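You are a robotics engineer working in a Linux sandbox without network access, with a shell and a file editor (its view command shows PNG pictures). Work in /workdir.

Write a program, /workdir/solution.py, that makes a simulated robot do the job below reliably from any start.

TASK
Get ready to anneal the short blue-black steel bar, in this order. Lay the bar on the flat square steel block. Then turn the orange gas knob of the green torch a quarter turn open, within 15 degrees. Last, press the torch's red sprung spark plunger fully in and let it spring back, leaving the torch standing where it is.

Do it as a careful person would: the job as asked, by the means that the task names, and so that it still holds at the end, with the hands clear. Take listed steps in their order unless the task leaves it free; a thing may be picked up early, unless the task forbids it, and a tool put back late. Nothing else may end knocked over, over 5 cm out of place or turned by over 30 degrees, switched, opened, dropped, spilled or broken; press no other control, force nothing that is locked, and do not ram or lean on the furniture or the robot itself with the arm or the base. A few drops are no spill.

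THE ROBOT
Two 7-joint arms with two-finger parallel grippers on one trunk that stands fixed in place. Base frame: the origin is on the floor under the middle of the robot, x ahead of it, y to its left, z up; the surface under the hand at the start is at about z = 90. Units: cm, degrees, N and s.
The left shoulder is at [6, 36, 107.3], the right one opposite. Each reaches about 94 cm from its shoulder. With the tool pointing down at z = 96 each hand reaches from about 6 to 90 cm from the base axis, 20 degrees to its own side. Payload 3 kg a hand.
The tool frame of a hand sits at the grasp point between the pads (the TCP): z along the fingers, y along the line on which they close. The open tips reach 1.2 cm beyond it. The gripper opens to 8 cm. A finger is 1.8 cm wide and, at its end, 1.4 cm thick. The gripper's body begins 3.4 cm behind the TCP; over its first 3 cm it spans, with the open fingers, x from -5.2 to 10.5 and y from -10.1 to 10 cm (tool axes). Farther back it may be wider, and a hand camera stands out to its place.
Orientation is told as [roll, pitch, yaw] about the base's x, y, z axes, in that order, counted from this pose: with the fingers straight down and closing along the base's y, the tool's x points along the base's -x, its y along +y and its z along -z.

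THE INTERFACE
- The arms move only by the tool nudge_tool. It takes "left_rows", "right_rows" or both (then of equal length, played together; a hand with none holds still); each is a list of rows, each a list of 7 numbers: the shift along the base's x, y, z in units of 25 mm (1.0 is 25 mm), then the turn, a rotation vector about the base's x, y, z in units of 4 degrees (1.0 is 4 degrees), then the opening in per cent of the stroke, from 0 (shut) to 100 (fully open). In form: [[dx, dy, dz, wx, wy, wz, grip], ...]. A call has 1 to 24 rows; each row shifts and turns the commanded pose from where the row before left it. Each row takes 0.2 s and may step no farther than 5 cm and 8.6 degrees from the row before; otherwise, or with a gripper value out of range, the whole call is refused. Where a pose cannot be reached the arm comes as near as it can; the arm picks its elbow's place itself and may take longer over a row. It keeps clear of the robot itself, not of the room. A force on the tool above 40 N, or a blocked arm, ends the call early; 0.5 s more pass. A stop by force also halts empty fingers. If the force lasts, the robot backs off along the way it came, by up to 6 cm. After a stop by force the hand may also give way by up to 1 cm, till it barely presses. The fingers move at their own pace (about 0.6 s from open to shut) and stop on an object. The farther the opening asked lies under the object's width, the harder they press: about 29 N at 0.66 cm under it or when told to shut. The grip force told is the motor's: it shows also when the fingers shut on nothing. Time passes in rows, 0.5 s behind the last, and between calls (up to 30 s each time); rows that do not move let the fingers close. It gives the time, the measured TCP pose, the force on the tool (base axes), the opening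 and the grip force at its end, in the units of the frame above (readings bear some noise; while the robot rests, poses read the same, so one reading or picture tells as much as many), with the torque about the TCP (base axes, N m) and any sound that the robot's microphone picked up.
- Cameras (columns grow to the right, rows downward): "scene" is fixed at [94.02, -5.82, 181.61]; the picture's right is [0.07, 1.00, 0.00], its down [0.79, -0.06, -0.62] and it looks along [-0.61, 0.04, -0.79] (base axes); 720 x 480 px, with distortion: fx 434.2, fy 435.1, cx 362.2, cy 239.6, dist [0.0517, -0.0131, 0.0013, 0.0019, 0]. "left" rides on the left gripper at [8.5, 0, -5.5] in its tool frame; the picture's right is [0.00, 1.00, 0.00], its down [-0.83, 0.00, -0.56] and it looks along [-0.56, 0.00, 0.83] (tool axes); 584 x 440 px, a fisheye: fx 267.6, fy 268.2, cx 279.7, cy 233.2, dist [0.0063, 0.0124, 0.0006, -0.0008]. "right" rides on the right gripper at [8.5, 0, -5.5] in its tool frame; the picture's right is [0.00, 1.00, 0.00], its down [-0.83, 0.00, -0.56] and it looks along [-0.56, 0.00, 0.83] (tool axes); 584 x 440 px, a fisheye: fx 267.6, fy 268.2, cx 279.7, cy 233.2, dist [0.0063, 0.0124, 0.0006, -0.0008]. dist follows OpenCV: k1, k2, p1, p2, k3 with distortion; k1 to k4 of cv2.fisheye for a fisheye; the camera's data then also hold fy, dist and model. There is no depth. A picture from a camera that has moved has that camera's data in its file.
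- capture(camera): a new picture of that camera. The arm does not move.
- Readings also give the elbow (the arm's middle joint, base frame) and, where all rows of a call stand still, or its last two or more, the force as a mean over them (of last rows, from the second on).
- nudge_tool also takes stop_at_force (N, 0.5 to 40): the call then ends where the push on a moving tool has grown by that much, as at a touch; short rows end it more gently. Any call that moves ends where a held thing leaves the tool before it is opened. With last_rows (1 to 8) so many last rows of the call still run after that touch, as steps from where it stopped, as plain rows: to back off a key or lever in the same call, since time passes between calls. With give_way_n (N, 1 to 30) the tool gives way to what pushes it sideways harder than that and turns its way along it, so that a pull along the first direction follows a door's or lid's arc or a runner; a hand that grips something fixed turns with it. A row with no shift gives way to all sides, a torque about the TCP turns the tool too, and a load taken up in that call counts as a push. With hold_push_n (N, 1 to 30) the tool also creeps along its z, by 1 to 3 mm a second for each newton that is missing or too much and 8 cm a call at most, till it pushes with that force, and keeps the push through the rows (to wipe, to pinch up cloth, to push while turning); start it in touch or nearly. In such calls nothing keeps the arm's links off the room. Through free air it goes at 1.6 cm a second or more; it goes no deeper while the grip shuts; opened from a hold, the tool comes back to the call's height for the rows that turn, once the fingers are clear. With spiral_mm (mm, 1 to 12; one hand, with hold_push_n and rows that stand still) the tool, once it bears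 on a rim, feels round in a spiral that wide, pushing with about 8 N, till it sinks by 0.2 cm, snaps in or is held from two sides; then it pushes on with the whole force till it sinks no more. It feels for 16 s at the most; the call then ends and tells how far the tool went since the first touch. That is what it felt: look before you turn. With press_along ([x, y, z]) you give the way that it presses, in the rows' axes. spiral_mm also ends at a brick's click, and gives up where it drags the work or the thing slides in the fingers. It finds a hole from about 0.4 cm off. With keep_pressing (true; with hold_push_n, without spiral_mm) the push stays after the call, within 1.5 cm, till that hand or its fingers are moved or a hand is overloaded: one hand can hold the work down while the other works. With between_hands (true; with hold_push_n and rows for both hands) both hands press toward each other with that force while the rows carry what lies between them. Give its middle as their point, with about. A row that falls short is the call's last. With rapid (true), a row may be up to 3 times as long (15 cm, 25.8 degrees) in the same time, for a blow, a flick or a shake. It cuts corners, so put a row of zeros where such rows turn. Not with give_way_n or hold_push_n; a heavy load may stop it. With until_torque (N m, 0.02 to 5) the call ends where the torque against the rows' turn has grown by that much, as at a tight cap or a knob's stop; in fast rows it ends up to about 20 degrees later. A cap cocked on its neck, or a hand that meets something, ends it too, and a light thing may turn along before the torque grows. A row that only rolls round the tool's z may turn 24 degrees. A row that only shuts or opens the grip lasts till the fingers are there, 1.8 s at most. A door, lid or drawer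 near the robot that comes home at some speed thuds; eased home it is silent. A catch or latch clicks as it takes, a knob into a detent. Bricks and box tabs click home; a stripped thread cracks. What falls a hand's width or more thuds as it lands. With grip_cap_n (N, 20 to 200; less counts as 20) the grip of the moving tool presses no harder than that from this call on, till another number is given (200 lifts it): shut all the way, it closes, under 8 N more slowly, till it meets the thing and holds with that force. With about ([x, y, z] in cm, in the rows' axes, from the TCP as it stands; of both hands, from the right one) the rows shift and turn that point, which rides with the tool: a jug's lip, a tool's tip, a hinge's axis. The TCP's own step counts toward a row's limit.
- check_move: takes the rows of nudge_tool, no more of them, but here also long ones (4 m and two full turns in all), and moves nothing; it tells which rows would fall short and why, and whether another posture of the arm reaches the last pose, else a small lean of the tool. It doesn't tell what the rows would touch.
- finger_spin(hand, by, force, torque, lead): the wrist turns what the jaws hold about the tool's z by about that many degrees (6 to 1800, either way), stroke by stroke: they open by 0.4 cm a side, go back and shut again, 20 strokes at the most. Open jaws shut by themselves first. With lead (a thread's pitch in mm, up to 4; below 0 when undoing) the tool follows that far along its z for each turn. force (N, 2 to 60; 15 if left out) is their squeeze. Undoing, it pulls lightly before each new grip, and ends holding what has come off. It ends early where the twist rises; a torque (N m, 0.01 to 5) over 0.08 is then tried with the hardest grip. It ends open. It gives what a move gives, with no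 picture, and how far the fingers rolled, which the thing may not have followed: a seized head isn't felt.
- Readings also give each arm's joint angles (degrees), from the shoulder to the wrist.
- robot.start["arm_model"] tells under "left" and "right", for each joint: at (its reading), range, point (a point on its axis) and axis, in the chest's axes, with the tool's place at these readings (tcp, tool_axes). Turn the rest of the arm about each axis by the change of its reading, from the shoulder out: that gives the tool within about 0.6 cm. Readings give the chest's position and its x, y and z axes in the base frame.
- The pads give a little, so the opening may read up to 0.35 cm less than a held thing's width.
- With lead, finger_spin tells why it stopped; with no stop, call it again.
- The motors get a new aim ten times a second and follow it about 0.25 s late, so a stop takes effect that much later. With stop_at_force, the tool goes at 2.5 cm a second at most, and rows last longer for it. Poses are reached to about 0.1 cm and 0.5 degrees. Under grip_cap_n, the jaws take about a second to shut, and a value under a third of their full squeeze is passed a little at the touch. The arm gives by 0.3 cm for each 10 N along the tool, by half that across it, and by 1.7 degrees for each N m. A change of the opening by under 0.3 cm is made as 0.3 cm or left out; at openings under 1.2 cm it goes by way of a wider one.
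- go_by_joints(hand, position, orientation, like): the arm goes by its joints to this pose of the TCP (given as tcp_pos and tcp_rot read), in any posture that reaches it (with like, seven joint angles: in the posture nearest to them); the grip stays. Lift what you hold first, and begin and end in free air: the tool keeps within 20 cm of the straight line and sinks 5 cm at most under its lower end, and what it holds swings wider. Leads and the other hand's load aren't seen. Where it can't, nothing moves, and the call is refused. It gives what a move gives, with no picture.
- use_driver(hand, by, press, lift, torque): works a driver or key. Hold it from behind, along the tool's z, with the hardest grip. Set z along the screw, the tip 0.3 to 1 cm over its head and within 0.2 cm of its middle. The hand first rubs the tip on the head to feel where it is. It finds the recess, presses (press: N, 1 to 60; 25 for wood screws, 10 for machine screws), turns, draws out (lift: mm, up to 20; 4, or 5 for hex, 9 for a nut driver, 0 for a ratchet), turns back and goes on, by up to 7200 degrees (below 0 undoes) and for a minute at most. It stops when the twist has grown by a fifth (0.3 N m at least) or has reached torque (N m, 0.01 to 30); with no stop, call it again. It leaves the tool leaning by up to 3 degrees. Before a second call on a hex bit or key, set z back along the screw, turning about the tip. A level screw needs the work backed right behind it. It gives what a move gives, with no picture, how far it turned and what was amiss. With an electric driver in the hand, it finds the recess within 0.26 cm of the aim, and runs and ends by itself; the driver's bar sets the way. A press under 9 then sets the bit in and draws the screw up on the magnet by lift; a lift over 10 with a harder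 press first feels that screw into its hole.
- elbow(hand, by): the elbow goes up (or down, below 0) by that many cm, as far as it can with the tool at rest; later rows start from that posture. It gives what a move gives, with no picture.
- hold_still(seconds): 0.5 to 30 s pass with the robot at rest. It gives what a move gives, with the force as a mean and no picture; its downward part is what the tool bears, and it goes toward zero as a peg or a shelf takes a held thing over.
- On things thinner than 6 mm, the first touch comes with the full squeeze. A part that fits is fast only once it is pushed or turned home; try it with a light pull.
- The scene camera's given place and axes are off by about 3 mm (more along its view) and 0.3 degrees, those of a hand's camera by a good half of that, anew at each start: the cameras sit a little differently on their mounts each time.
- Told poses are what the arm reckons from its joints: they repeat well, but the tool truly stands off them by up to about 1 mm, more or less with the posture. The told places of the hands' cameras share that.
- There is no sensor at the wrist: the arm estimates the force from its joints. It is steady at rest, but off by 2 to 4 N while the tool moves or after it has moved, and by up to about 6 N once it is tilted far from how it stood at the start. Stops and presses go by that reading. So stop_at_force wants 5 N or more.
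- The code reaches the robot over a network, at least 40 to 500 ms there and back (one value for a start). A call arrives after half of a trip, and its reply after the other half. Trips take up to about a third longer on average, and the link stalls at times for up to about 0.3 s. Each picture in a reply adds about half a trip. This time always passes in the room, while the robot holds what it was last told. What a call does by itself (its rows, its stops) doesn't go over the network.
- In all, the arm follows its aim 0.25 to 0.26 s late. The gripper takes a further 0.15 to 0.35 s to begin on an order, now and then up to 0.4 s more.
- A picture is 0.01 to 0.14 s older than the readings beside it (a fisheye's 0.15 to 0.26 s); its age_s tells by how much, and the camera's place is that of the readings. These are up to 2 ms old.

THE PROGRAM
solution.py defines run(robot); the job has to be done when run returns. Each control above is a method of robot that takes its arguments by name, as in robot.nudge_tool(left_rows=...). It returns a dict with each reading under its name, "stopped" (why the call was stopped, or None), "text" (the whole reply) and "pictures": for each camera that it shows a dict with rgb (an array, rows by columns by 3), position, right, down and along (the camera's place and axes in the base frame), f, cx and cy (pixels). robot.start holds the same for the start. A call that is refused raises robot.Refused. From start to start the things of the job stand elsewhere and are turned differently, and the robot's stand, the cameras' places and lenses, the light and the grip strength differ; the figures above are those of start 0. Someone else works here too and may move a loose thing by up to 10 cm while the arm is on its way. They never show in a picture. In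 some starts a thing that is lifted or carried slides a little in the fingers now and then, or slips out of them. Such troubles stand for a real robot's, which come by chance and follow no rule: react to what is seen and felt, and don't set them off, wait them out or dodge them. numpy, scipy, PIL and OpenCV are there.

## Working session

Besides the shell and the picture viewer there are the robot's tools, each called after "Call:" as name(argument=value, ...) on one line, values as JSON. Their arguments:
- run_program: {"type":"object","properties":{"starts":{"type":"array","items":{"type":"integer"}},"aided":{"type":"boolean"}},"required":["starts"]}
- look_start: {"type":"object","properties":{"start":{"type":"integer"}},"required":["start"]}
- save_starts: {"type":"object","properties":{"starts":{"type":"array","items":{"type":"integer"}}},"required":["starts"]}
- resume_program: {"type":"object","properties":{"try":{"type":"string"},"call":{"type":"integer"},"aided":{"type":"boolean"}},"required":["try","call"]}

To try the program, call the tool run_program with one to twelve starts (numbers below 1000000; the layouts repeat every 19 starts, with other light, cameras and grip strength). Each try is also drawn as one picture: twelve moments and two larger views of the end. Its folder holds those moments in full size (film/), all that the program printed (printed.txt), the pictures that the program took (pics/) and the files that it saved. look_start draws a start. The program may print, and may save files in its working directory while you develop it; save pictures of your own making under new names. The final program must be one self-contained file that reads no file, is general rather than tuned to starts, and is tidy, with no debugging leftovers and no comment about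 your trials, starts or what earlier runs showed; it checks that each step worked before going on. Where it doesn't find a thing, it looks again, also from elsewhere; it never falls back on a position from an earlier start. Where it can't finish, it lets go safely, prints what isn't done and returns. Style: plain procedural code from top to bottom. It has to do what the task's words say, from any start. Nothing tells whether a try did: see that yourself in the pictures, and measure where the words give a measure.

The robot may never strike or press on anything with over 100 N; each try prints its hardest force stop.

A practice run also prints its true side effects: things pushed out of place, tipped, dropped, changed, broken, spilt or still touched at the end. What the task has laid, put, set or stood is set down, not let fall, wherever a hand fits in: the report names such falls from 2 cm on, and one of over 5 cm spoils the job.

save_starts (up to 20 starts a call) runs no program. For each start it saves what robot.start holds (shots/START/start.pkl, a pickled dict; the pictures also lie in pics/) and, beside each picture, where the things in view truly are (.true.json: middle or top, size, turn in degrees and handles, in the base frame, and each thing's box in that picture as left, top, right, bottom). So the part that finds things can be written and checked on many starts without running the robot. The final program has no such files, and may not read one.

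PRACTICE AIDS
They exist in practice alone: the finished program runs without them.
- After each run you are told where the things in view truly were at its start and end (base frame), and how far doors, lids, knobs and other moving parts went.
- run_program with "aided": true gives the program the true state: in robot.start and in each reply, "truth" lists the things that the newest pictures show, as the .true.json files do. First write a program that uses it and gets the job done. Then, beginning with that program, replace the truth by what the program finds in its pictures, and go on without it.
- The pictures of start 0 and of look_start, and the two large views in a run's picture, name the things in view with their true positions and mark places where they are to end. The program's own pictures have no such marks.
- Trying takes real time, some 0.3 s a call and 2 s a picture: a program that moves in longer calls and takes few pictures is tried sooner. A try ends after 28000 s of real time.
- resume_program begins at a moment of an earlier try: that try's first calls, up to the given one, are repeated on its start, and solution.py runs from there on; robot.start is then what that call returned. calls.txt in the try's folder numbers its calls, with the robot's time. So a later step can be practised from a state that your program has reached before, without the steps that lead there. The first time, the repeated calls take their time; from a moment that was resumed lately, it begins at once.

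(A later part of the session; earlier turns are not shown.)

```bash
cd /workdir && cat main.py
```

```text
"""Lay the steel bar on the bench block, open the torch's gas knob a quarter turn, press its spark plunger.

Units are cm and degrees, in the base frame.
A thing's place is [x, y, z of what it stands on, yaw]; the torch's yaw is the way its nozzle points.
A hand's pose is [x, y, z, yaw, pitch, roll]; its yaw counts on past a half turn, as the wrist does.
"""
import itertools

import cv2
import numpy as np
from scipy import ndimage
from scipy.spatial.transform import Rotation

# The things. Heights of the torch's parts count from its foot.
BENCH = 90.0
BAR_LENGTH, BAR_SIDE = 6.2, 1.5
BLOCK_SIDE, BLOCK_HEIGHT = 10.0, 2.0
KNOB_WIDTH, KNOB_TOP, HEAD_TOP, NOZZLE_HEIGHT = 2.2, 16.15, 14.5, 13.1
PRESSED_WIDTHS = (4.68, 5.22)  # across the head, with the plunger fully in and a finger still on it

# The robot.
SIDE = {"left": 1, "right": -1}
SHOULDER = {"left": (6, 36), "right": (6, -36)}
PARK = {"left": (36, 42, 135), "right": (36, -42, 135)}
LOOKOUTS = [(42, 16, 132, 0, 4), (52, -2, 130, 0, 10), (42, 34, 126, 0, 15), (38, -4, 126, 0, 15)]
CAMERA = np.array([8.5, 0, -5.5])  # in the tool's axes
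WRIST = np.array([0, 0, -21])
REACH = 79.0
WRIST_ROLL = (-190, 100)
OPEN = 8.0
CARRY_HEIGHT = BENCH + 5.7  # the bar clears the block, and has little way to fall
SAFE_HEIGHT = BENCH + 21.0  # the whole hand clears the torch

UNKNOWN = 0.6  # how far a point that cannot be seen counts as having any colour

aims = {}  # for each hand, what it was last told: pose, axes, width


# ---------------------------------------------------------------- shapes
# A shape is a list of parts: a colour, and the points (in the thing's own axes) that show it.

def points(xs, ys, zs):
    return np.stack(np.meshgrid(xs, ys, zs, indexing="ij"), -1).reshape(-1, 3).astype(float)


def rings(radii, z, count):
    angles = np.linspace(0, 2 * np.pi, count, endpoint=False)
    return np.array([[r * np.cos(a), r * np.sin(a), z] for r in radii for a in angles])


def box_shape(length, width, height, margin):
    """A steel box's top: steel inside each edge, wood in a margin outside it."""
    gaps = np.array([0.2, 0.6, 1.0])
    spread = np.array([-1, -0.75, 0, 0.75, 1])
    parts = [("steel", points(0, 0, height))]
    for sign, (colour, shift) in itertools.product((1, -1), (("wood", margin * gaps), ("steel", -0.75 * gaps))):
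        parts.append((colour, points(spread * (length / 2 - 0.4), sign * (width / 2 + shift), height)))
        parts.append((colour, points(sign * (length / 2 + shift), spread * (width / 2 - 0.4), height)))
    return parts


BAR = box_shape(BAR_LENGTH, BAR_SIDE, BAR_SIDE, 0.75)
SHADED_BAR = box_shape(BAR_LENGTH, BAR_SIDE, BAR_SIDE, 2.2)  # leaves room for its shadow
BLOCK = box_shape(BLOCK_SIDE, BLOCK_SIDE, BLOCK_HEIGHT, 1.1)
TORCH = [("orange", rings([0.5], KNOB_TOP, 6)),
         ("green", rings([1.0], 4.5, 8)),
         ("steel", rings([1.0], 12.5, 8)),
         ("not orange", rings([1.7], KNOB_TOP, 16)),
         ("not wood", points([3, 4, 5, 6], 0, NOZZLE_HEIGHT)),
         ("wood", points([4, 5, 6], [-1.3, 1.3], NOZZLE_HEIGHT))]
KNOB = [("orange", rings([0.9, 1.0, 1.08], KNOB_TOP, 37)),
        ("not orange", rings([1.14, 1.22, 1.32], KNOB_TOP, 37))]
KNOB_LINE = [("bright", points([-0.07, 0, 0.07], np.linspace(0.15, 0.85, 8), KNOB_TOP))]
NOZZLE = [("not wood", points(np.linspace(3.2, 6.4, 9), [-0.6, -0.5, -0.4, 0.4, 0.5, 0.6], NOZZLE_HEIGHT)),
          ("wood", points(np.linspace(3.2, 6.4, 9), [-1.0, -0.85, -0.7, 0.7, 0.85, 1.0], NOZZLE_HEIGHT))]
HEAD = KNOB + NOZZLE + [("steel", points([-1.7, 1.7], np.linspace(-1, 1, 5), HEAD_TOP))]
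FLAME = [("not wood", points(np.linspace(8, 10, 5), 0, NOZZLE_HEIGHT)),
         ("bright", points(np.linspace(8, 10, 5), 0, NOZZLE_HEIGHT))]
HAND = np.vstack([points(np.linspace(-5.2, 10.5, 7), np.linspace(-10.1, 10.1, 9), [-3.4, -12]),
                  points([-1, 1], [-5.4, -4, -2.5, 2.5, 4, 5.4], [0, 1.2])])


def placed(local, places):
    """Points in a thing's own axes, moved to the thing's place (or to each of several)."""
    places = np.asarray(places)[..., None, :]
    flat = (local[:, 0] + 1j * local[:, 1]) * np.exp(1j * np.radians(places[..., 3]))
    return places[..., :3] + np.stack(np.broadcast_arrays(flat.real, flat.imag, local[:, 2]), -1)


def distance(a, b):
    return np.hypot(a[0] - b[0], a[1] - b[1])


def wrapped(angle, period=360):
    return (angle + period / 2) % period - period / 2


def off_middle(place, block):
    """How far a place lies from the block's middle toward its nearest edge."""
    return np.abs(placed(np.array([place[:3] - block[:3]]), [0, 0, 0, -block[3]])[0, :2]).max()


# ---------------------------------------------------------------- seeing

def ramp(values, low, high):
    return np.clip((values - low) / (high - low), 0, 1)


def largest_patch(mask):
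    patches, _ = ndimage.label(mask)
    return patches == 1 + np.bincount(patches.ravel(), minlength=2)[1:].argmax()


def hull(mask):
    filled = mask.astype(np.uint8)
    if mask.any():
        cv2.fillConvexPoly(filled, cv2.convexHull(cv2.findNonZero(filled)), 1)
    return filled > 0


def with_colours(picture):
    """The picture with a 0..1 map for each colour. They go by ratios, so shadows change little."""
    logs = cv2.GaussianBlur(np.log(picture["rgb"].astype(np.float32) + 3), (0, 0), 0.7)
    redness, yellowness = logs[..., 0] - logs[..., 1], logs[..., 1] - logs[..., 2]
    wood = ramp(redness - np.abs(yellowness), 0, 0.3)
    orange = ramp(yellowness, 0.2, 0.45) * ramp(redness, 0.12, 0.22) * (1 - wood)
    steel = ramp(redness, 0.4, 0.05) * ramp(yellowness, 0.3, 0.1)
    green = ramp(yellowness - 2 * np.abs(redness), 0, 0.2)
    bench = hull(largest_patch(wood > 0.5))  # past its edge, steel cannot be told from the grey room
    return {**picture, "wood": np.where(bench, wood, UNKNOWN), "steel": np.where(bench, steel, UNKNOWN),
            "not wood": 1 - wood, "orange": orange, "not orange": 1 - orange, "green": green,
            "bright": ramp(logs[..., 2], 3.0, 5.5)}


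def project(view, spots):
    """Rows and columns of points in a view; -1 for those outside it or behind the open hand."""
    rays = (spots - view["position"]) @ np.array([view["right"], view["down"], view["along"]]).T
    depth = np.maximum(rays[..., 2], 1e-3)
    x, y = rays[..., 0] / depth, rays[..., 1] / depth
    k, r2 = view["dist"], x * x + y * y + 1e-12
    if view["model"] == "fisheye":
        angle = np.arctan(np.sqrt(r2))
        scale = angle * np.polyval([k[3], k[2], k[1], k[0], 1], angle ** 2) / np.sqrt(r2)
        u, v = x * scale, y * scale
        hidden = (angle > 1.08) | (y > np.where(abs(x) < 0.3, 0.6, 0.22))
    else:
        scale = np.polyval([k[4], k[1], k[0], 1], r2)
        u = x * scale + 2 * k[2] * x * y + k[3] * (r2 + 2 * x * x)
        v = y * scale + 2 * k[3] * x * y + k[2] * (r2 + 2 * y * y)
        hidden = r2 > 2
    return np.where(hidden, -1, [view["cy"] + view["fy"] * v, view["cx"] + view["f"] * u])


def sample(view, colour, spots, unseen=UNKNOWN):
    return ndimage.map_coordinates(view[colour], project(view, spots), order=1, cval=unseen)


def agreement(view, shape, places):
    """For each part and each place, how much of the part shows its colour."""
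    return np.array([sample(view, colour, placed(local, places)).mean(-1) for colour, local in shape])


def quality(view, shape, place):
    parts = agreement(view, shape, place)
    return float(parts.mean() + parts.min()) / 2


def refine(view, shape, place, shift=0.3, turn=4.0):
    """Slide and turn the shape in shrinking steps to where it fits best."""
    steps = np.array(list(itertools.product((0, -shift, shift), (0, -shift, shift), [0], (0, -turn, turn))))
    for scale in 0.75 ** np.arange(12):
        trials = place + scale * steps
        place = trials[agreement(view, shape, trials).mean(0).argmax()]
    return place


def search(view, shape, near, radius, least):
    """The shape's best place about `near` in one view, or None if its quality is under `least`."""
    span = np.arange(-radius, radius + 0.1, 0.5)
    middles = np.pad(points(near[0] + span, near[1] + span, near[2]), ((0, 0), (0, 1)))
    middles = middles[agreement(view, shape[:1], middles)[0] > UNKNOWN + 0.02]
    place, best_score = None, 0
    for yaw in range(0, 360, 11):
        places, scores = middles + [0, 0, 0, yaw], np.ones(len(middles))
        for part in shape:
            scores = scores * agreement(view, [part], places)[0]
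            hopeful = scores > max(best_score, 0.01)
            places, scores = places[hopeful], scores[hopeful]
        if len(places):
            place, best_score = places[scores.argmax()], scores.max()
    if place is None:
        return None
    place = refine(view, shape, place)
    return place if quality(view, shape, place) >= least else None


def find(views, shape, least):
    """The shape's best place on the bench, or None. Two views have to agree on it, or one be very sure."""
    best, best_score = None, least
    for view in views:
        place = search(view, shape, (55, 0, BENCH), 60, least)
        if place is None:
            continue
        sightings = [(other, search(other, shape, place, 2, 0)) for other in views if other is not view]
        second = max((quality(other, shape, seen) for other, seen in sightings if seen is not None), default=0)
        first = quality(view, shape, place)
        score = max(0.6 * first + 0.4 * second, first - 0.18)
        if score > best_score:
            best, best_score = place, score
    return best


def with_block_as_ground(view, block):
    """The view, with the block's top counted like the wood, but for narrow dark things on it."""
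    span = np.linspace(-1, 1, 15) * (BLOCK_SIDE / 2 + 0.3)
    top = placed(points(span, span, BLOCK_HEIGHT), block)
    inside = np.zeros(view["wood"].shape, bool)
    inside[tuple(project(view, top[sample(view, "wood", top, unseen=-1) >= 0]).astype(int))] = True
    inside = hull(inside)
    brightness = np.log(cv2.GaussianBlur(view["rgb"][..., 0].astype(np.float32), (0, 0), 1) + 3)
    pixels = int(2.4 * BAR_SIDE * view["f"] / np.linalg.norm(block[:3] - view["position"]))
    dark = view["steel"] * ramp(ndimage.black_tophat(brightness, pixels), 0.05, 0.3)
    return {**view, "steel": np.where(inside, dark, view["steel"]), "wood": np.where(inside, 1 - dark, view["wood"])}


def without_held_bar(view):
    """The view, blind where the shut fingers and the bar in them cover it."""
    rows, columns = np.indices(view["wood"].shape)
    x, y = (columns - view["cx"]) / view["f"], (rows - view["cy"]) / view["f"]
    covered = y > np.where(abs(x) < 0.18, -0.1, 0.22)
    return {**view, **{colour: np.where(covered, UNKNOWN, view[colour]) for colour in ("wood", "steel")}}


def knob_opening(view, torch):
    """How far the knob is open. Its white line lies across the nozzle when shut, and turns anticlockwise."""
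    trials = torch + np.outer(np.arange(-135, 225, 3), [0, 0, 0, 1])
    line = trials[agreement(view, KNOB_LINE, trials).argmax()]
    return refine(view, KNOB_LINE, line, shift=0.025, turn=3)[3] - torch[3]


# ---------------------------------------------------------------- planning

def pose_at(x, y, z, yaw=0, pitch=0, roll=0):
    return np.array([x, y, z, yaw, pitch, roll], float)


def at_height(pose, z):
    return pose_at(*pose[:2], z, *pose[3:])


def tool_axes(poses):
    return Rotation.from_euler("ZYZ", poses[..., 3:], degrees=True).as_matrix() @ np.diag([-1, 1, -1])


def way_through(poses, step, turn):
    """Poses in short steps along straight legs, with a pause at the start of each leg."""
    legs = []
    for start, end in zip(poses, poses[1:]):
        yaw, pitch, roll = np.abs(end - start)[3:]
        count = max(np.linalg.norm((end - start)[:3]) / step, np.hypot(yaw + roll, pitch) / turn)
        legs.append(np.linspace(start, end, int(np.ceil(count)) + 1))
    return np.vstack(legs)


def bearing(hand, spots):
    away = np.asarray(spots)[..., :2] - SHOULDER[hand]
    return np.degrees(np.arctan2(away[..., 1], away[..., 0]))


def stretch(hand, poses):
    """How far out from the shoulder the wrist stands; infinite where it cannot roll that far."""
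    wrist = poses[..., :3] + tool_axes(poses) @ WRIST
    roll = SIDE[hand] * (poses[..., 3] - bearing(hand, poses))
    can_roll = (WRIST_ROLL[0] < roll) & (roll < WRIST_ROLL[1])
    return np.where(can_roll, np.linalg.norm(wrist[..., :2] - SHOULDER[hand], axis=-1), np.inf)


def hand_for(place):
    """The left hand, unless the place is far out for it and nearer to the right."""
    far = distance(place, SHOULDER["left"]) > max(REACH - 5, distance(place, SHOULDER["right"]))
    return "right" if far else "left"


def map_clutter(views, bar, block):
    """A grid of the distance to whatever stands on the bench. Where a view sees wood, the way is free."""
    corner, size = np.array([0, -70, BENCH]), (110, 140, 20)
    cells = corner + np.moveaxis(np.indices(size), 0, -1)
    free = np.any([sample(view, "wood", cells) > UNKNOWN + 0.02 for view in views], axis=0)
    bench = ndimage.binary_erosion(hull(largest_patch(free[..., 0])), iterations=2)
    solid = np.logical_and.accumulate(~free, axis=2) & bench[..., None]
    for place, radius in ((bar, 0.8 * BAR_LENGTH), (block, 0.8 * BLOCK_SIDE)):
        solid[np.linalg.norm(cells[..., :2] - place[:2], axis=-1) < radius] = False
    span = np.linspace(-0.5, 0.5, 21) * BLOCK_SIDE
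    solid[tuple((placed(points(span, span, [0, 1, BLOCK_HEIGHT]), block) - corner).round().astype(int).T)] = True
    return {"corner": corner, "distances": ndimage.distance_transform_edt(~solid)}


def hand_points(poses):
    return poses[:, None, :3] + HAND @ tool_axes(poses).transpose(0, 2, 1)


def torch_gap(poses, torch):
    """The least room, seen from above, between the torch and a hand at these poses."""
    spine, radii = placed(points([-1.5, 0, 3, 6], 0, 0), torch), [2.0, 2.7, 1.2, 1.2]
    return (np.linalg.norm(hand_points(poses)[..., None, :2] - spine[:, :2], axis=-1) - radii).min()


def risk(hand, poses, torch, clutter):
    """A cost for the worst of these poses: for a far stretch, and for coming near the torch or other things."""
    poses = np.array(poses)
    farthest = stretch(hand, poses).max()
    if farthest > REACH:
        return np.inf
    cells = np.moveaxis(hand_points(poses) - clutter["corner"], -1, 0)
    room = ndimage.map_coordinates(clutter["distances"], cells, order=1, mode="nearest")
    return (2 * max(0, farthest - REACH + 7) + 40 * max(0, 4 - torch_gap(poses, torch)) ** 2
            + 30 * np.sqrt(ramp(room, 2, 0).sum(-1).max()))


def plan_grasp(bar, block, torch, clutter):
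    """The hand, its pose and the width it will hold, such that it can also lay the bar down; or None."""
    best, best_cost = None, np.inf
    for hand, pitch, quarters in itertools.product(SIDE, (0, -15), range(-7, 4)):
        grasp = pose_at(*bar[:2], bar[2] + BAR_SIDE, bar[3] + 90 * quarters, pitch)
        by_ends = quarters % 2
        cost = risk(hand, [grasp], torch, clutter) + 20 * by_ends + 8 * (hand == "right") - pitch
        cost += 0.01 * abs(grasp[3])
        if cost < best_cost and torch_gap(grasp[None], torch) > 0.8:
            cost += min(risk(hand, [pose_at(*block[:2], SAFE_HEIGHT, yaw, pitch)], torch, clutter)
                        for yaw in range(-240, 241, 15))
            if cost < best_cost:
                best, best_cost = (hand, grasp, BAR_LENGTH if by_ends else BAR_SIDE), cost
    return best


def plan_carry(hand, start, block, torch, clutter):
    """Poses that lead to just over the block: low if a way is clear, else over the torch. None if out of reach."""
    ends = [pose_at(*block[:2], CARRY_HEIGHT, start[3] + turn, start[4]) for turn in range(-240, 241, 15)]
    costs = [2 * risk(hand, [at_height(end, BENCH + BLOCK_HEIGHT + BAR_SIDE)], torch, clutter)
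             + 0.02 * abs(end[3] - start[3]) for end in ends]
    best_end = ends[np.argmin(costs)]
    if np.isinf(min(costs)) or torch_gap(best_end[None], torch) < 0.8:
        return None
    best, best_cost = [at_height(start, SAFE_HEIGHT), at_height(best_end, SAFE_HEIGHT), best_end], 2 * min(costs) + 60
    best_cost += risk(hand, [start], torch, clutter)
    aside = np.array([start[1] - block[1], block[0] - start[0]])
    for (end, cost), bend, share in itertools.product(zip(ends, costs), (0, 0.2, -0.2, 0.45, -0.45), (0.5, 0, 1)):
        if cost < best_cost:
            via = start + share * (end - start)
            via[:2] = (start[:2] + end[:2]) / 2 + bend * aside
            way = way_through([start, via, end], 2, 10)
            cost += risk(hand, way, torch, clutter) + 10 * abs(bend)
            if cost < best_cost and torch_gap(way, torch) > 1.5:
                best, best_cost = [via, end], cost
    return best


def plan_pinch(hand, torch):
    """The pose that takes the torch's head between the fingers, and its ways in and down.

    One finger lies on the plunger and the other backs the head just under the nozzle,
    so that pressing does not push the loose torch away.
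    """
    poses = [pose_at(*torch[:3], torch[3] - 90 * side + 360 * laps, 51, -5.5 * side)
             for side in (1, -1) for laps in (-2, -1, 0, 1)]
    pose = min(poses, key=lambda option: stretch(hand, option))
    axes = tool_axes(pose_at(*pose[:5]))
    inward, downward = pose_at(*axes[:, 2]), pose_at(*-axes[:, 0])
    pose[:3] = placed(points(-0.3, 0, NOZZLE_HEIGHT), torch)[0]
    return pose + 0.2 * inward + 1.56 * downward, inward, downward


# ---------------------------------------------------------------- moving

def take_aim_from(reply, hand, angles):
    turn = Rotation.from_euler("xyz", reply[hand + "_tcp_rot"], degrees=True).as_matrix()
    aims[hand].update(pose=pose_at(*reply[hand + "_tcp_pos"], *angles), axes=turn @ np.diag([-1, 1, -1]))


def move(robot, hand, *poses, width=None, step=3.5, turn=8.0, **options):
    """Set the fingers, then go straight from pose to pose. The reply also tells whether the hand "arrived"."""
    aim = aims[hand]
    width = aim["width"] if width is None else width
    way = way_through([aim["pose"], *poses], step, turn)
    axes = np.concatenate([[aim["axes"]], tool_axes(way)])
    turns = Rotation.from_matrix(axes[1:] @ axes[:-1].transpose(0, 2, 1)).as_rotvec(degrees=True)
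    turns *= 8.5 / np.maximum(8.5, np.linalg.norm(turns, axis=1, keepdims=True))
    shifts = np.diff(way[:, :3], axis=0, prepend=way[:1, :3])
    rows = np.column_stack([shifts / 2.5, turns / 4, np.full(len(way), 100 * width / OPEN)]).round(6).tolist()
    for first in range(0, len(rows), 24):
        reply = robot.nudge_tool(**{hand + "_rows": rows[first:first + 24]}, **options)
        if reply["stopped"]:
            break
    arrived = not reply["stopped"] and np.linalg.norm(reply[hand + "_tcp_pos"] - way[-1, :3]) < 1.0
    aim.update(pose=way[-1], axes=axes[-1], width=width)
    if not arrived:
        take_aim_from(reply, hand, way[-1, 3:])
        aim["pose"][3:] = way[(axes[1:] * aim["axes"]).sum((1, 2)).argmax(), 3:]
    return {**reply, "arrived": arrived}


def set_fingers(robot, hand, width, **options):
    return move(robot, hand, aims[hand]["pose"], width=width, **options)


def lifted(pose):
    return at_height(pose, max(pose[2], SAFE_HEIGHT))


def park(robot, hand):
    if distance(aims[hand]["pose"], PARK[hand]) > 2:
        move(robot, hand, lifted(aims[hand]["pose"]), pose_at(*PARK[hand]), width=OPEN)


def travel(robot, hand, pose):
    """Take the open hand up, across and down to the pose, and let it settle. The other hand makes way."""
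    park(robot, "right" if hand == "left" else "left")
    return move(robot, hand, lifted(aims[hand]["pose"]), lifted(pose), pose, pose, width=OPEN)["arrived"]


def look(robot, camera):
    """A new view. The place of a hand's camera also tells finely where that hand stands."""
    view = with_colours(robot.capture(camera=camera)["pictures"][camera])
    if camera in aims:
        aims[camera]["pose"][:3] = view["position"] - aims[camera]["axes"] @ CAMERA
    return view


def look_round(robot):
    return [look(robot, camera) for camera in ("left", "right", "scene")]


def survey(robot, attempt):
    """Views of the whole bench; the left hand looks from another place at each attempt."""
    travel(robot, "left", pose_at(*LOOKOUTS[attempt % len(LOOKOUTS)]))
    return look_round(robot)


def look_down(robot, hand, place, turn, back=0.0):
    """A view from over the place (or `back` from there), with the hand turned by `turn` from the arm's line."""
    pose = pose_at(*place[:2], SAFE_HEIGHT, bearing(hand, place) + SIDE[hand] * turn, 17 - back)
    pose[:2] -= (tool_axes(pose) @ (CAMERA - [back, 0, 0]))[:2]
    travel(robot, hand, pose)
    return look(robot, hand)


# ---------------------------------------------------------------- step 1: the bar

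def holds(reply, hand, width):
    return width - 0.6 < reply[hand + "_width"] < width + 0.7


def find_bar_at_block(robot, block):
    """Look closely for the bar on or by the block. Gives the bar's place (or None) and the block's."""
    for turn, back in ((-90, 3), (-170, 8), (0, 8)):
        view = look_down(robot, hand_for(block), block, turn, back)
        seen = search(view, BLOCK, block, 12, 0.6)
        if seen is not None:
            block = seen
            view = with_block_as_ground(view, block)
            bar = search(view, SHADED_BAR, block + [0, 0, BLOCK_HEIGHT, 0], 10, 0.62)
            if bar is not None and off_middle(bar, block) > BLOCK_SIDE / 2:
                bar = refine(view, BAR, bar - [0, 0, BLOCK_HEIGHT, 0])
            if bar is not None:
                return bar, block
    return None, block


def pick_bar(robot, hand, grasp, width, bar, block):
    """Look at the bar once more from close by, then grip and lift it. True if it is in the fingers."""
    if not travel(robot, hand, at_height(grasp, grasp[2] + 8)):
        return False
    view = look(robot, hand)
    if off_middle(bar, block) < (BLOCK_SIDE + BAR_LENGTH) / 2 + 1:
        seen = bar if search(with_block_as_ground(view, block), SHADED_BAR, bar, 1, 0.5) is not None else None
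    else:
        seen = search(view, BAR, bar, 1, 0.65)
    if seen is None or abs(wrapped(seen[3] - bar[3], 180)) > 12:
        return False
    grasp = grasp + pose_at(*(seen - bar)[:3], wrapped(seen[3] - bar[3], 180))
    move(robot, hand, at_height(grasp, grasp[2] + 3), width=min(width + 3.5, OPEN), step=2)
    move(robot, hand, grasp, step=0.5, stop_at_force=8)
    if holds(set_fingers(robot, hand, 0), hand, width):
        if holds(move(robot, hand, at_height(grasp, CARRY_HEIGHT), step=1), hand, width):
            return True
    set_fingers(robot, hand, OPEN)
    return False


def carry_bar(robot, hand, width, block, torch, clutter):
    """Carry the bar till the hand sees the block right under it. True if it is there, still held."""
    for _ in range(4):
        way = plan_carry(hand, aims[hand]["pose"], block, torch, clutter)
        if way is None:
            return False
        reply = move(robot, hand, *way, step=2, turn=6)
        if not (reply["arrived"] and holds(reply, hand, width)):
            return False
        view = without_held_bar(look(robot, hand))
        seen = refine(view, BLOCK, block)
        if quality(view, BLOCK, seen) < 0.55:
            seen = find(look_round(robot), BLOCK, 0.68)
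        if seen is None:
            return False
        if distance(seen, block) < 1.2:
            return move(robot, hand, pose_at(*seen[:2], *way[-1][2:]))["arrived"]
        block = seen
    return False


def set_down(robot, hand, surface):
    """Lower the held bar till it bears on the surface, and let go."""
    pose = at_height(aims[hand]["pose"], surface + BAR_SIDE - 0.1)
    if not move(robot, hand, pose, step=0.3, stop_at_force=9)["arrived"]:
        move(robot, hand, pose, step=0.3, stop_at_force=12)
    held = robot.hold_still(seconds=0.5)[hand + "_width"]
    set_fingers(robot, hand, min(held + 3, OPEN))
    return held > BAR_SIDE / 2


def lay_bar(robot):
    laid = False
    for attempt in range(8):
        views = survey(robot, attempt)
        block, torch, bar = find(views, BLOCK, 0.68), find(views, TORCH, 0.5), find(views, BAR, 0.65)
        if block is None or torch is None:
            continue
        if bar is None or distance(bar, block) < BLOCK_SIDE + 3:
            bar, block = find_bar_at_block(robot, block)
        if bar is None:
            continue
        if laid and off_middle(bar, block) < 2:
            return True
        clutter = map_clutter(views, bar, block)
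        plan = plan_grasp(bar, block, torch, clutter)
        if plan is None or not pick_bar(robot, *plan, bar, block):
            continue
        hand, _, width = plan
        if carry_bar(robot, hand, width, block, torch, clutter):
            laid = set_down(robot, hand, BENCH + BLOCK_HEIGHT)
            bar, block = find_bar_at_block(robot, block)
            if laid and bar is not None and off_middle(bar, block) < 2:
                return True
        elif holds(robot.hold_still(seconds=0.5), hand, width):
            set_down(robot, hand, BENCH)
    return False


# ---------------------------------------------------------------- steps 2 and 3: the torch

def sight_torch(robot, torch, turn=-90):
    """The standing torch's place and how far its knob is open, seen from right above; or (None, None)."""
    for attempt in range(6):
        if torch is None:
            torch = find(survey(robot, attempt), TORCH, 0.5)
        if torch is None:
            continue
        view = look_down(robot, hand_for(torch), torch, turn)
        seen = search(view, HEAD, torch, 5, 0.6)
        if seen is not None and distance(seen, torch) < 1.5:
            seen = refine(view, NOZZLE, refine(view, KNOB, seen, shift=0.1, turn=0), shift=0)
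            return seen, knob_opening(view, seen)
        torch = seen
    return None, None


def turn_knob(robot, torch, angle):
    """Grip the knob from above and turn it, pressing lightly so that the torch does not turn along."""
    hand, angle = hand_for(torch), np.clip(angle, -90, 90)
    grip = pose_at(*torch[:2], torch[2] + KNOB_TOP + 0.05, bearing(hand, torch) - SIDE[hand] * 125 - angle / 2)
    turned, press = grip + pose_at(0, 0, 0, angle), pose_at(0, 0, -0.4)
    approach = lifted(aims[hand]["pose"]), lifted(grip), grip + pose_at(0, 0, 2)
    if (move(robot, hand, *approach, width=4.5, grip_cap_n=200)["arrived"]
            and move(robot, hand, grip, step=0.5, stop_at_force=8)["arrived"]
            and holds(set_fingers(robot, hand, 0), hand, KNOB_WIDTH)):
        move(robot, hand, grip + press, turned + press, turned, turn=6.5)


def press_plunger(robot, torch, lower):
    """Pinch the plunger in and let it go. Gives how far the fingers closed, and whether the torch now burns."""
    hand = hand_for(torch)
    pinch, inward, downward = plan_pinch(hand, torch)
    under = pinch + 0.5 * downward
    before = under - 5 * inward
    width = OPEN
    if (move(robot, hand, lifted(before), before, under - 1.5 * inward, under, width=OPEN, step=2)["arrived"]
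            and search(look(robot, hand), KNOB, torch, 0.5, 0.4) is not None):
        move(robot, hand, pinch + lower * downward, width=6.4, grip_cap_n=20)
        width = set_fingers(robot, hand, 0)[hand + "_width"]
    move(robot, hand, aims[hand]["pose"] + 0.8 * downward, width=OPEN)  # off the nozzle first, or it is dragged
    move(robot, hand, aims[hand]["pose"] - 6 * inward, step=1.5)
    view = look(robot, hand)
    return width, quality(view, FLAME, refine(view, FLAME, torch, shift=0, turn=3)) > 0.75


def light_torch(robot):
    """Open the gas and spark it without delay. Tells whether the knob is open and whether the plunger was pressed."""
    for _ in range(3):  # seen twice, with the hand turned half round between, the camera's own offset shows
        opposite, _ = sight_torch(robot, None, turn=90)
        if opposite is None:
            return False, False
        seen, opening = sight_torch(robot, opposite)
        if seen is not None and distance(seen, opposite) < 1.5:
            break
    else:
        return False, False
    offset = (opposite - seen) * [0.5, 0.5, 0, 0]

    pressed, burning, lower = False, False, 0.0
    for _ in range(10):
        torch = seen + offset
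        if abs(opening - 90) > 10:
            turn_knob(robot, torch, 90 - opening)
            pressed = False
        elif pressed and burning:
            return True, True
        else:
            width, burning = press_plunger(robot, torch, lower)
            pressed = PRESSED_WIDTHS[0] < width < PRESSED_WIDTHS[1]
            lower = -0.2 if width < PRESSED_WIDTHS[0] else 0.0  # a finger that slid under the plunger aims higher
            if not burning:
                turn_knob(robot, torch, -opening)  # unlit gas must not be left running
        seen, opening = sight_torch(robot, seen)
        if seen is None:
            return False, False
    if opening > 10 and not burning:
        turn_knob(robot, seen + offset, -opening)
    return burning and abs(opening - 90) <= 10, False


def run(robot):
    for hand in SIDE:
        aims[hand] = {"width": OPEN}
        take_aim_from(robot.start, hand, (0, 0, 0))
    laid = lay_bar(robot)
    opened, pressed = light_torch(robot) if laid else (False, False)
    for hand in SIDE:
        park(robot, hand)
    steps = {"lay the bar on the block": laid, "open the gas knob": opened, "press the spark plunger": pressed}
    undone = [step for step, done in steps.items() if not done]
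    print("Not done: " + "; ".join(undone) if undone else "Done.")
```

```bash
cd /workdir && cat wrap.py ed.py dev_s.py dev_m.py; ls runs | tail -30
```

```text
# ---- dev wrapper
import pickle as _pk
_LOG=open('log.txt','w');_V=[];_T={};_D=[0]
np.set_printoptions(precision=2,suppress=True,linewidth=200)
def _f(x):
    if isinstance(x,dict): return 'R(t%s %s w%s F%s %s %s)'%(x['t'],x['arrived'],x.get('left_width',x.get('right_width')),x.get('left_wrist_force',x.get('right_wrist_force')),x['stopped'] or '',x.get('heard','')) if 'arrived' in x else '.'
    if isinstance(x,list) and x and isinstance(x[0],tuple): return {id(BAR):'BAR',id(BLOCK):'BLOCK',id(TORCH):'TORCH',id(KNOB):'KNOB',id(HEAD):'HEAD'}.get(id(x),'other')
    if isinstance(x,(list,tuple)): return '('+' '.join(map(_f,x))+')'
    if isinstance(x,float): return '%.2f'%x
    return '' if hasattr(x,'nudge_tool') else str(x)
def _log(*a): print(' '*_D[0],*a,file=_LOG,flush=True)
def _wrap(n):
    g=globals()[n]
    def w(*a,**k):
        _D[0]+=1;r=g(*a,**k);_D[0]-=1;_log(n,_f(a),k or '','->',_f(r));return r
    globals()[n]=w
for _n in 'move find search quality plan_grasp plan_carry find_bar_at_block pick_bar carry_bar set_down sight_torch turn_knob knob_opening press_plunger look_down'.split(): _wrap(_n)
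class _R:
    def __init__(s,r): s.r=r
    def __getattr__(s,n): return getattr(s.r,n)
    def capture(s,camera):
        r=s.r.capture(camera=camera)
        for t in r.get('truth',[]):
            if t['name']=='steel bench block' and 'top' not in t: continue
            o=_T.get(t['name']);k='top' if 'top' in t else 'centre'
            if t['name'] in('blued steel bar','steel bench block','gas knob') and (not o or np.linalg.norm(np.subtract(o[k],t[k]))>0.15): _log('TRUTH',t['name'],t[k],t.get('yaw'),t.get('tilt'),t.get('now'))
            _T[t['name']]=t
        _log('capture',len(_V),camera,'t',r.get('t'));_V.append((camera,r['pictures'][camera],dict(_T)));return r
_run=run
def run(robot):
    try: _run(_R(robot))
    finally: _pk.dump(_V,open('views.pkl','wb'))
s=open('main.py').read()
def rep(a,b):
    global s
    assert s.count(a)==1,(s.count(a),a)
    s=s.replace(a,b)
def sec(a,b,t):
    global s
    i=s.index(a);j=s.index(b,i) if b else len(s)
    s=s[:i]+t+s[j:]
def save():
    open('main.py','w').write(s);open('solution.py','w').write(s+open('wrap.py').read())
import sys,glob,re
for d in sorted(glob.glob(f'runs/{sys.argv[1]}_*')):
    L=open(d+'/log.txt').read().split('\n');o=d[14:]+f'({int(d[14:])%19})'
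    def res(k): return [l.split('-> ')[-1] for l in L if k in l]
    def q(k): return [L[i-1].split('-> ')[-1] if 'quality' in L[i-1] else '--' for i,l in enumerate(L) if 'search' in l and k in l]
    g=[re.sub(r'[\[\]\(\)]',' ',x).split() for x in res('plan_grasp')]
    print(o,[x[0][0]+x[5]+x[-1] if len(x)>1 else None for x in g],'hov',q(' 1 0.65'),'blk',[L[i+1].split('-> ')[-1] for i,l in enumerate(L[:-1]) if 'capture' in l and l.startswith('  c') and 'BLOCK' in L[i+1]],q('12 0.60'),'laid',q('10 0.62'),'head',min(q(' 5 0.60'),default=0),'in',q('0.50 0.40'),'fl',[L[i-1][-4:] for i,l in enumerate(L) if 'press_plunger' in l],res('press_pl'),[round(float(x)) for x in res('knob_opening')],'stops',[x[:60] for x in res(' False w')])
import pickle,sys,cv2,numpy as np
def load(s): return pickle.load(open(f'runs/005_start{s}/views.pkl','rb'))
def mont(ims,cols,scale=1):
    h=max(i.shape[0] for i in ims);w=max(i.shape[1] for i in ims)
    ims=[cv2.copyMakeBorder(i if i.ndim==3 else cv2.cvtColor(i,cv2.COLOR_GRAY2BGR),0,h-i.shape[0]+2,0,w-i.shape[1]+2,cv2.BORDER_CONSTANT) for i in ims]
    while len(ims)%cols: ims.append(ims[0]*0)
    M=np.vstack([np.hstack(ims[i:i+cols]) for i in range(0,len(ims),cols)])
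    return cv2.resize(M,None,fx=scale,fy=scale,interpolation=cv2.INTER_AREA) if scale!=1 else M
def lab(im,t):
    im=np.ascontiguousarray(im).copy(); cv2.putText(im,str(t),(4,18),0,0.6,(0,255,255),2); return im
if __name__=='__main__':
    V=load(sys.argv[1]); tags=sys.argv[2].split(',')
    cv2.imwrite('v/m.png',mont([lab(v[2]['rgb'][:,:,::-1],v[0]+' '+v[1]) for v in V if v[0] in tags and v[1]!='right'],4,0.6))
import json
def shot(s):
    T={}
    for c in ['scene','left','right']:
        for t in json.load(open(f'/workdir/shots/{s}/pics/000_{c}.true.json'))['things']:
            if t['name']!='steel bench block' or 'top' in t: T.setdefault(t['name'],dict(t,seen=''))['seen']+=c[0]
    return pickle.load(open(f'/workdir/shots/{s}/start.pkl','rb')),T
RUNS=[0,4,5,6,7,10,12,13,14,15,17,18]
import glob
def runpics(d):
    out=[]
    for f in sorted(glob.glob(d+'/pics/*.json')):
        if 'true' in f or '/000_' in f: continue
        p={k:(np.array(v) if isinstance(v,list) else v) for k,v in json.load(open(f)).items()};p['rgb']=cv2.imread(f[:-5]+'.png')[:,:,::-1];out.append(p)
    return out
def cmap(v): return (np.dstack([v['steel'],v['green']+v['orange'],v['wood']+v['orange']]).clip(0,1)*255).astype(np.uint8)
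008_start2
008_start3
009_start13
009_start14
011_start1
011_start2
012_start1
013_start1
014_start1
015_start1
016_start190
016_start193
016_start195
016_start196
016_start201
016_start203
016_start205
016_start206
017_start381
017_start383
017_start384
017_start386
017_start387
017_start388
017_start389
017_start390
017_start392
017_start394
017_start397
017_start398
```

```bash
cd /workdir && grep -n "sight_torch" runs/017_start386/log.txt | head -2; awk '/find_bar_at_block/{f=1} f' runs/017_start386/log.txt | cut -c1-230 | grep -v "quality" | head -90
```

```text
148: sight_torch ( None) {'turn': 90} -> ([ 45.61  -9.94  90.   269.78] 1.25)
155: sight_torch ( [ 45.61  -9.94  90.   269.78])  -> ([ 45.39  -9.88  90.   270.31] 0.18)
 find_bar_at_block ( [ 62.37  13.1   90.   305.91])  -> ([ 62.88  13.27  92.   238.31] [ 62.49  13.29  90.   305.74])
  move ( left [  60.86    9.48  111.09 -112.11   14.      0.  ] [ 42.  16. 132.   0.   4.   0.] [ 42.  16. 132.   0.   4.   0.] [ 42.  16. 132.   0.   4.   0.]) {'width': 8.0} -> R(t45.6 True w7.99 F[-0.9, 0.7, 2.0]  )
  capture 6 left t None
  capture 7 right t None
  capture 8 scene t None
   search (. TORCH (55 0 90.00) 60 0.50)  -> [ 45.13  -9.88  90.   275.26]
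   search (. TORCH [ 45.13  -9.88  90.   275.26] 2 0)  -> [ 45.43 -10.4   90.   272.93]
   search (. TORCH [ 45.13  -9.88  90.   275.26] 2 0)  -> [ 45.75 -10.38  90.   272.33]
   search (. TORCH (55 0 90.00) 60 0.50)  -> [ 45.43 -10.4   90.   273.14]
   search (. TORCH [ 45.43 -10.4   90.   273.14] 2 0)  -> [ 45.13  -9.88  90.   275.25]
   search (. TORCH [ 45.43 -10.4   90.   273.14] 2 0)  -> [ 46.45  -9.92  90.   262.48]
   search (. TORCH (55 0 90.00) 60 0.50)  -> [ 45.75 -10.38  90.   272.41]
   search (. TORCH [ 45.75 -10.38  90.   272.41] 2 0)  -> [ 45.12  -9.9   90.   275.5 ]
   search (. TORCH [ 45.75 -10.38  90.   272.41] 2 0)  -> [ 45.46 -10.43  90.   271.13]
  find ((. . .) TORCH 0.50)  -> [ 45.75 -10.38  90.   272.41]
   move ( left [ 41.97  15.91 131.87   0.     4.     0.  ] [ 50.7   -6.14 111.    40.6   17.     0.  ] [ 50.7   -6.14 111.    40.6   17.     0.  ] [ 50.7   -6.14 111.    40.6   17.     0.  ]) {'width': 8.0} -> R(t50.0 True w7.99 F
   capture 9 left t None
  look_down ( left [ 45.75 -10.38  90.   272.41] 90)  -> .
  search (. HEAD [ 45.75 -10.38  90.   272.41] 5 0.60)  -> [ 45.62  -9.94  90.   269.78]
  knob_opening (. [ 45.61  -9.94  90.   269.78])  -> 1.25
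 sight_torch ( None) {'turn': 90} -> ([ 45.61  -9.94  90.   269.78] 1.25)
   move ( left [ 50.7  -6.1 111.   40.6  17.    0. ] [  40.68  -14.2   111.   -139.23   17.      0.  ] [  40.68  -14.2   111.   -139.23   17.      0.  ] [  40.68  -14.2   111.   -139.23   17.      0.  ]) {'width': 8.0} -> R(t57.1 
   capture 10 left t None
  look_down ( left [ 45.61  -9.94  90.   269.78] -90)  -> .
  search (. HEAD [ 45.61  -9.94  90.   269.78] 5 0.60)  -> [ 45.4   -9.88  90.   270.31]
  knob_opening (. [ 45.39  -9.88  90.   270.31])  -> 0.18
 sight_torch ( [ 45.61  -9.94  90.   269.78])  -> ([ 45.39  -9.88  90.   270.31] 0.18)
  move ( left [  40.54  -14.07  111.   -139.23   17.      0.  ] [  45.5    -9.91  111.   -219.2     0.      0.  ] [  45.5    -9.91  108.2  -219.2     0.      0.  ]) {'width': 4.5, 'grip_cap_n': 200} -> R(t61.7 True w4.49 F[0.1, 1.
  move ( left [  45.5    -9.91  106.2  -219.2     0.      0.  ]) {'step': 0.5, 'stop_at_force': 8} -> R(t63.2 True w4.49 F[0.8, 1.7, 2.4]  )
  move ( left [  45.5    -9.91  106.2  -219.2     0.      0.  ]) {'width': 0} -> R(t64.9 True w2.02 F[1.0, 2.0, 2.4]  )
  move ( left [  45.5    -9.91  105.8  -219.2     0.      0.  ] [  45.5    -9.91  105.8  -129.38    0.      0.  ] [  45.5    -9.91  106.2  -129.38    0.      0.  ]) {'turn': 6.5} -> R(t69.3 True w2.02 F[0.8, 1.5, 2.2]  )
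 turn_knob ( [ 45.5   -9.91  90.   270.31] 89.82)  -> None
   move ( left [  45.5    -9.91  111.   -129.38    0.      0.  ] [  40.45  -14.13  111.   -139.35   17.      0.  ] [  40.45  -14.13  111.   -139.35   17.      0.  ] [  40.45  -14.13  111.   -139.35   17.      0.  ]) {'width': 8.0}
   capture 11 left t None
  look_down ( left [ 45.39  -9.88  90.   270.31] -90)  -> .
  search (. HEAD [ 45.39  -9.88  90.   270.31] 5 0.60)  -> [ 45.4  -10.    90.   270.87]
  knob_opening (. [ 45.41 -10.    90.   270.87])  -> 87.46
 sight_torch ( [ 45.39  -9.88  90.   270.31])  -> ([ 45.41 -10.    90.   270.87] 87.46)
  move ( left [  40.49   -9.8   111.   -179.13   51.     -5.5 ] [  40.49   -9.8   104.52 -179.13   51.     -5.5 ] [  43.21   -9.76  102.32 -179.13   51.     -5.5 ] [  44.37   -9.75  101.37 -179.13   51.     -5.5 ]) {'width': 8.0, 
  capture 12 left t None
  search (. KNOB [ 45.52 -10.03  90.   270.87] 0.50 0.40)  -> None
  move ( left [  43.82   -9.74  100.78 -179.13   51.     -5.5 ]) {'width': 8.0} -> R(t78.7 True w7.97 F[0.2, 0.9, 4.3]  )
  move ( left [  39.16   -9.81  104.56 -179.13   51.     -5.5 ]) {'step': 1.5} -> R(t80.4 True w7.97 F[0.8, 1.1, 2.7]  )
  capture 13 left t None
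 press_plunger ( [ 45.52 -10.03  90.   270.87] 0.00)  -> (8.00 False)
  move ( left [  39.11   -9.82  111.   -179.13   51.     -5.5 ] [  45.52  -10.03  111.   -130.62    0.      0.  ] [  45.52  -10.03  108.2  -130.62    0.      0.  ]) {'width': 4.5, 'grip_cap_n': 200} -> R(t84.9 True w4.46 F[0.4, 2.
  move ( left [  45.52  -10.03  106.2  -130.62    0.      0.  ]) {'step': 0.5, 'stop_at_force': 8} -> R(t86.5 True w4.46 F[-0.3, 2.6, 2.4]  )
  move ( left [  45.52  -10.03  106.2  -130.62    0.      0.  ]) {'width': 0} -> R(t88.2 True w2.02 F[-0.6, 3.0, 2.5]  )
  move ( left [  45.52  -10.03  105.8  -130.62    0.      0.  ] [  45.52  -10.03  105.8  -218.08    0.      0.  ] [  45.52  -10.03  106.2  -218.08    0.      0.  ]) {'turn': 6.5} -> R(t92.5 True w2.02 F[-0.8, 2.7, 1.9]  )
 turn_knob ( [ 45.52 -10.03  90.   270.87] -87.46)  -> None
   move ( left [  45.52  -10.03  111.   -218.08    0.      0.  ] [  40.46  -14.24  111.   -139.41   17.      0.  ] [  40.46  -14.24  111.   -139.41   17.      0.  ] [  40.46  -14.24  111.   -139.41   17.      0.  ]) {'width': 8.0}
   capture 14 left t None
  look_down ( left [ 45.41 -10.    90.   270.87] -90)  -> .
  search (. HEAD [ 45.41 -10.    90.   270.87] 5 0.60)  -> [ 45.53  -9.96  90.   269.44]
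  knob_opening (. [ 45.53  -9.96  90.   269.39])  -> 2.42
 sight_torch ( [ 45.41 -10.    90.   270.87])  -> ([ 45.53  -9.96  90.   269.39] 2.42)
  move ( left [  40.54  -14.13  111.03 -139.41   17.      0.  ] [  45.64   -9.99  111.   -218.03    0.      0.  ] [  45.64   -9.99  108.2  -218.03    0.      0.  ]) {'width': 4.5, 'grip_cap_n': 200} -> R(t101.7 True w4.51 F[1.1, 1
  move ( left [  45.64   -9.99  106.2  -218.03    0.      0.  ]) {'step': 0.5, 'stop_at_force': 8} -> R(t103.2 True w4.51 F[-0.9, 1.8, 2.1]  )
  move ( left [  45.64   -9.99  106.2  -218.03    0.      0.  ]) {'width': 0} -> R(t104.4 True w2.06 F[-0.7, 1.9, 2.1]  )
  move ( left [  45.64   -9.99  105.8  -218.03    0.      0.  ] [  45.64   -9.99  105.8  -130.45    0.      0.  ] [  45.64   -9.99  106.2  -130.45    0.      0.  ]) {'turn': 6.5} -> R(t108.8 True w2.04 F[0.9, 0.6, 1.6]  )
 turn_knob ( [ 45.64  -9.99  90.   269.39] 87.58)  -> None
   move ( left [  45.64   -9.99  111.   -130.45    0.      0.  ] [  40.59  -14.21  111.   -139.3    17.      0.  ] [  40.59  -14.21  111.   -139.3    17.      0.  ] [  40.59  -14.21  111.   -139.3    17.      0.  ]) {'width': 8.0}
   capture 15 left t None
  look_down ( left [ 45.53  -9.96  90.   269.39] -90)  -> .
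  search (. HEAD [ 45.53  -9.96  90.   269.39] 5 0.60)  -> [ 45.43 -10.02  90.   270.08]
  knob_opening (. [ 45.43 -10.03  90.   270.08])  -> 90.83
 sight_torch ( [ 45.53  -9.96  90.   269.39])  -> ([ 45.43 -10.03  90.   270.08] 90.83)
  move ( left [  40.51   -9.77  111.   -179.92   51.     -5.5 ] [  40.51   -9.77  104.52 -179.92   51.     -5.5 ] [  43.23   -9.77  102.32 -179.92   51.     -5.5 ] [  44.4    -9.76  101.37 -179.92   51.     -5.5 ]) {'width': 8.0, 
  capture 16 left t None
  search (. KNOB [ 45.54 -10.06  90.   270.08] 0.50 0.40)  -> [45.44 -9.95 90.   65.04]
  move ( left [  44.71   -9.76  101.76 -179.92   51.     -5.5 ]) {'width': 6.4, 'grip_cap_n': 20} -> R(t117.9 True w6.43 F[1.0, 0.9, 2.4]  )
  move ( left [  44.71   -9.76  101.76 -179.92   51.     -5.5 ]) {'width': 0} -> R(t119.7 True w5.04 F[0.9, 0.7, 2.3]  click)
  move ( left [  44.21   -9.76  101.14 -179.92   51.     -5.5 ]) {'width': 8.0} -> R(t121.0 True w7.99 F[0.6, 1.0, 2.6]  )
  move ( left [  39.55   -9.77  104.92 -179.92   51.     -5.5 ]) {'step': 1.5} -> R(t122.8 True w7.99 F[2.1, 0.1, 3.4]  )
  capture 17 left t None
 press_plunger ( [ 45.54 -10.06  90.   270.08] 0.00)  -> (5.04 True)
   move ( left [  39.64   -9.73  111.   -179.92   51.     -5.5 ] [  40.48  -14.27  111.   -139.41   17.      0.  ] [  40.48  -14.27  111.   -139.41   17.      0.  ] [  40.48  -14.27  111.   -139.41   17.      0.  ]) {'width': 8.0}
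   capture 18 left t None
  look_down ( left [ 45.43 -10.03  90.   270.08] -90)  -> .
  search (. HEAD [ 45.43 -10.03  90.   270.08] 5 0.60)  -> [ 45.49 -10.06  90.   269.08]
  knob_opening (. [ 45.51 -10.07  90.   269.08])  -> 90.09
 sight_torch ( [ 45.43 -10.03  90.   270.08])  -> ([ 45.51 -10.07  90.   269.08] 90.09)
 move ( left [  40.54  -14.32  111.02 -139.41   17.      0.  ] [ 36.  42. 135.   0.   0.   0.]) {'width': 8.0} -> R(t131.1 True w7.99 F[0.3, 1.3, 0.5]  )
```

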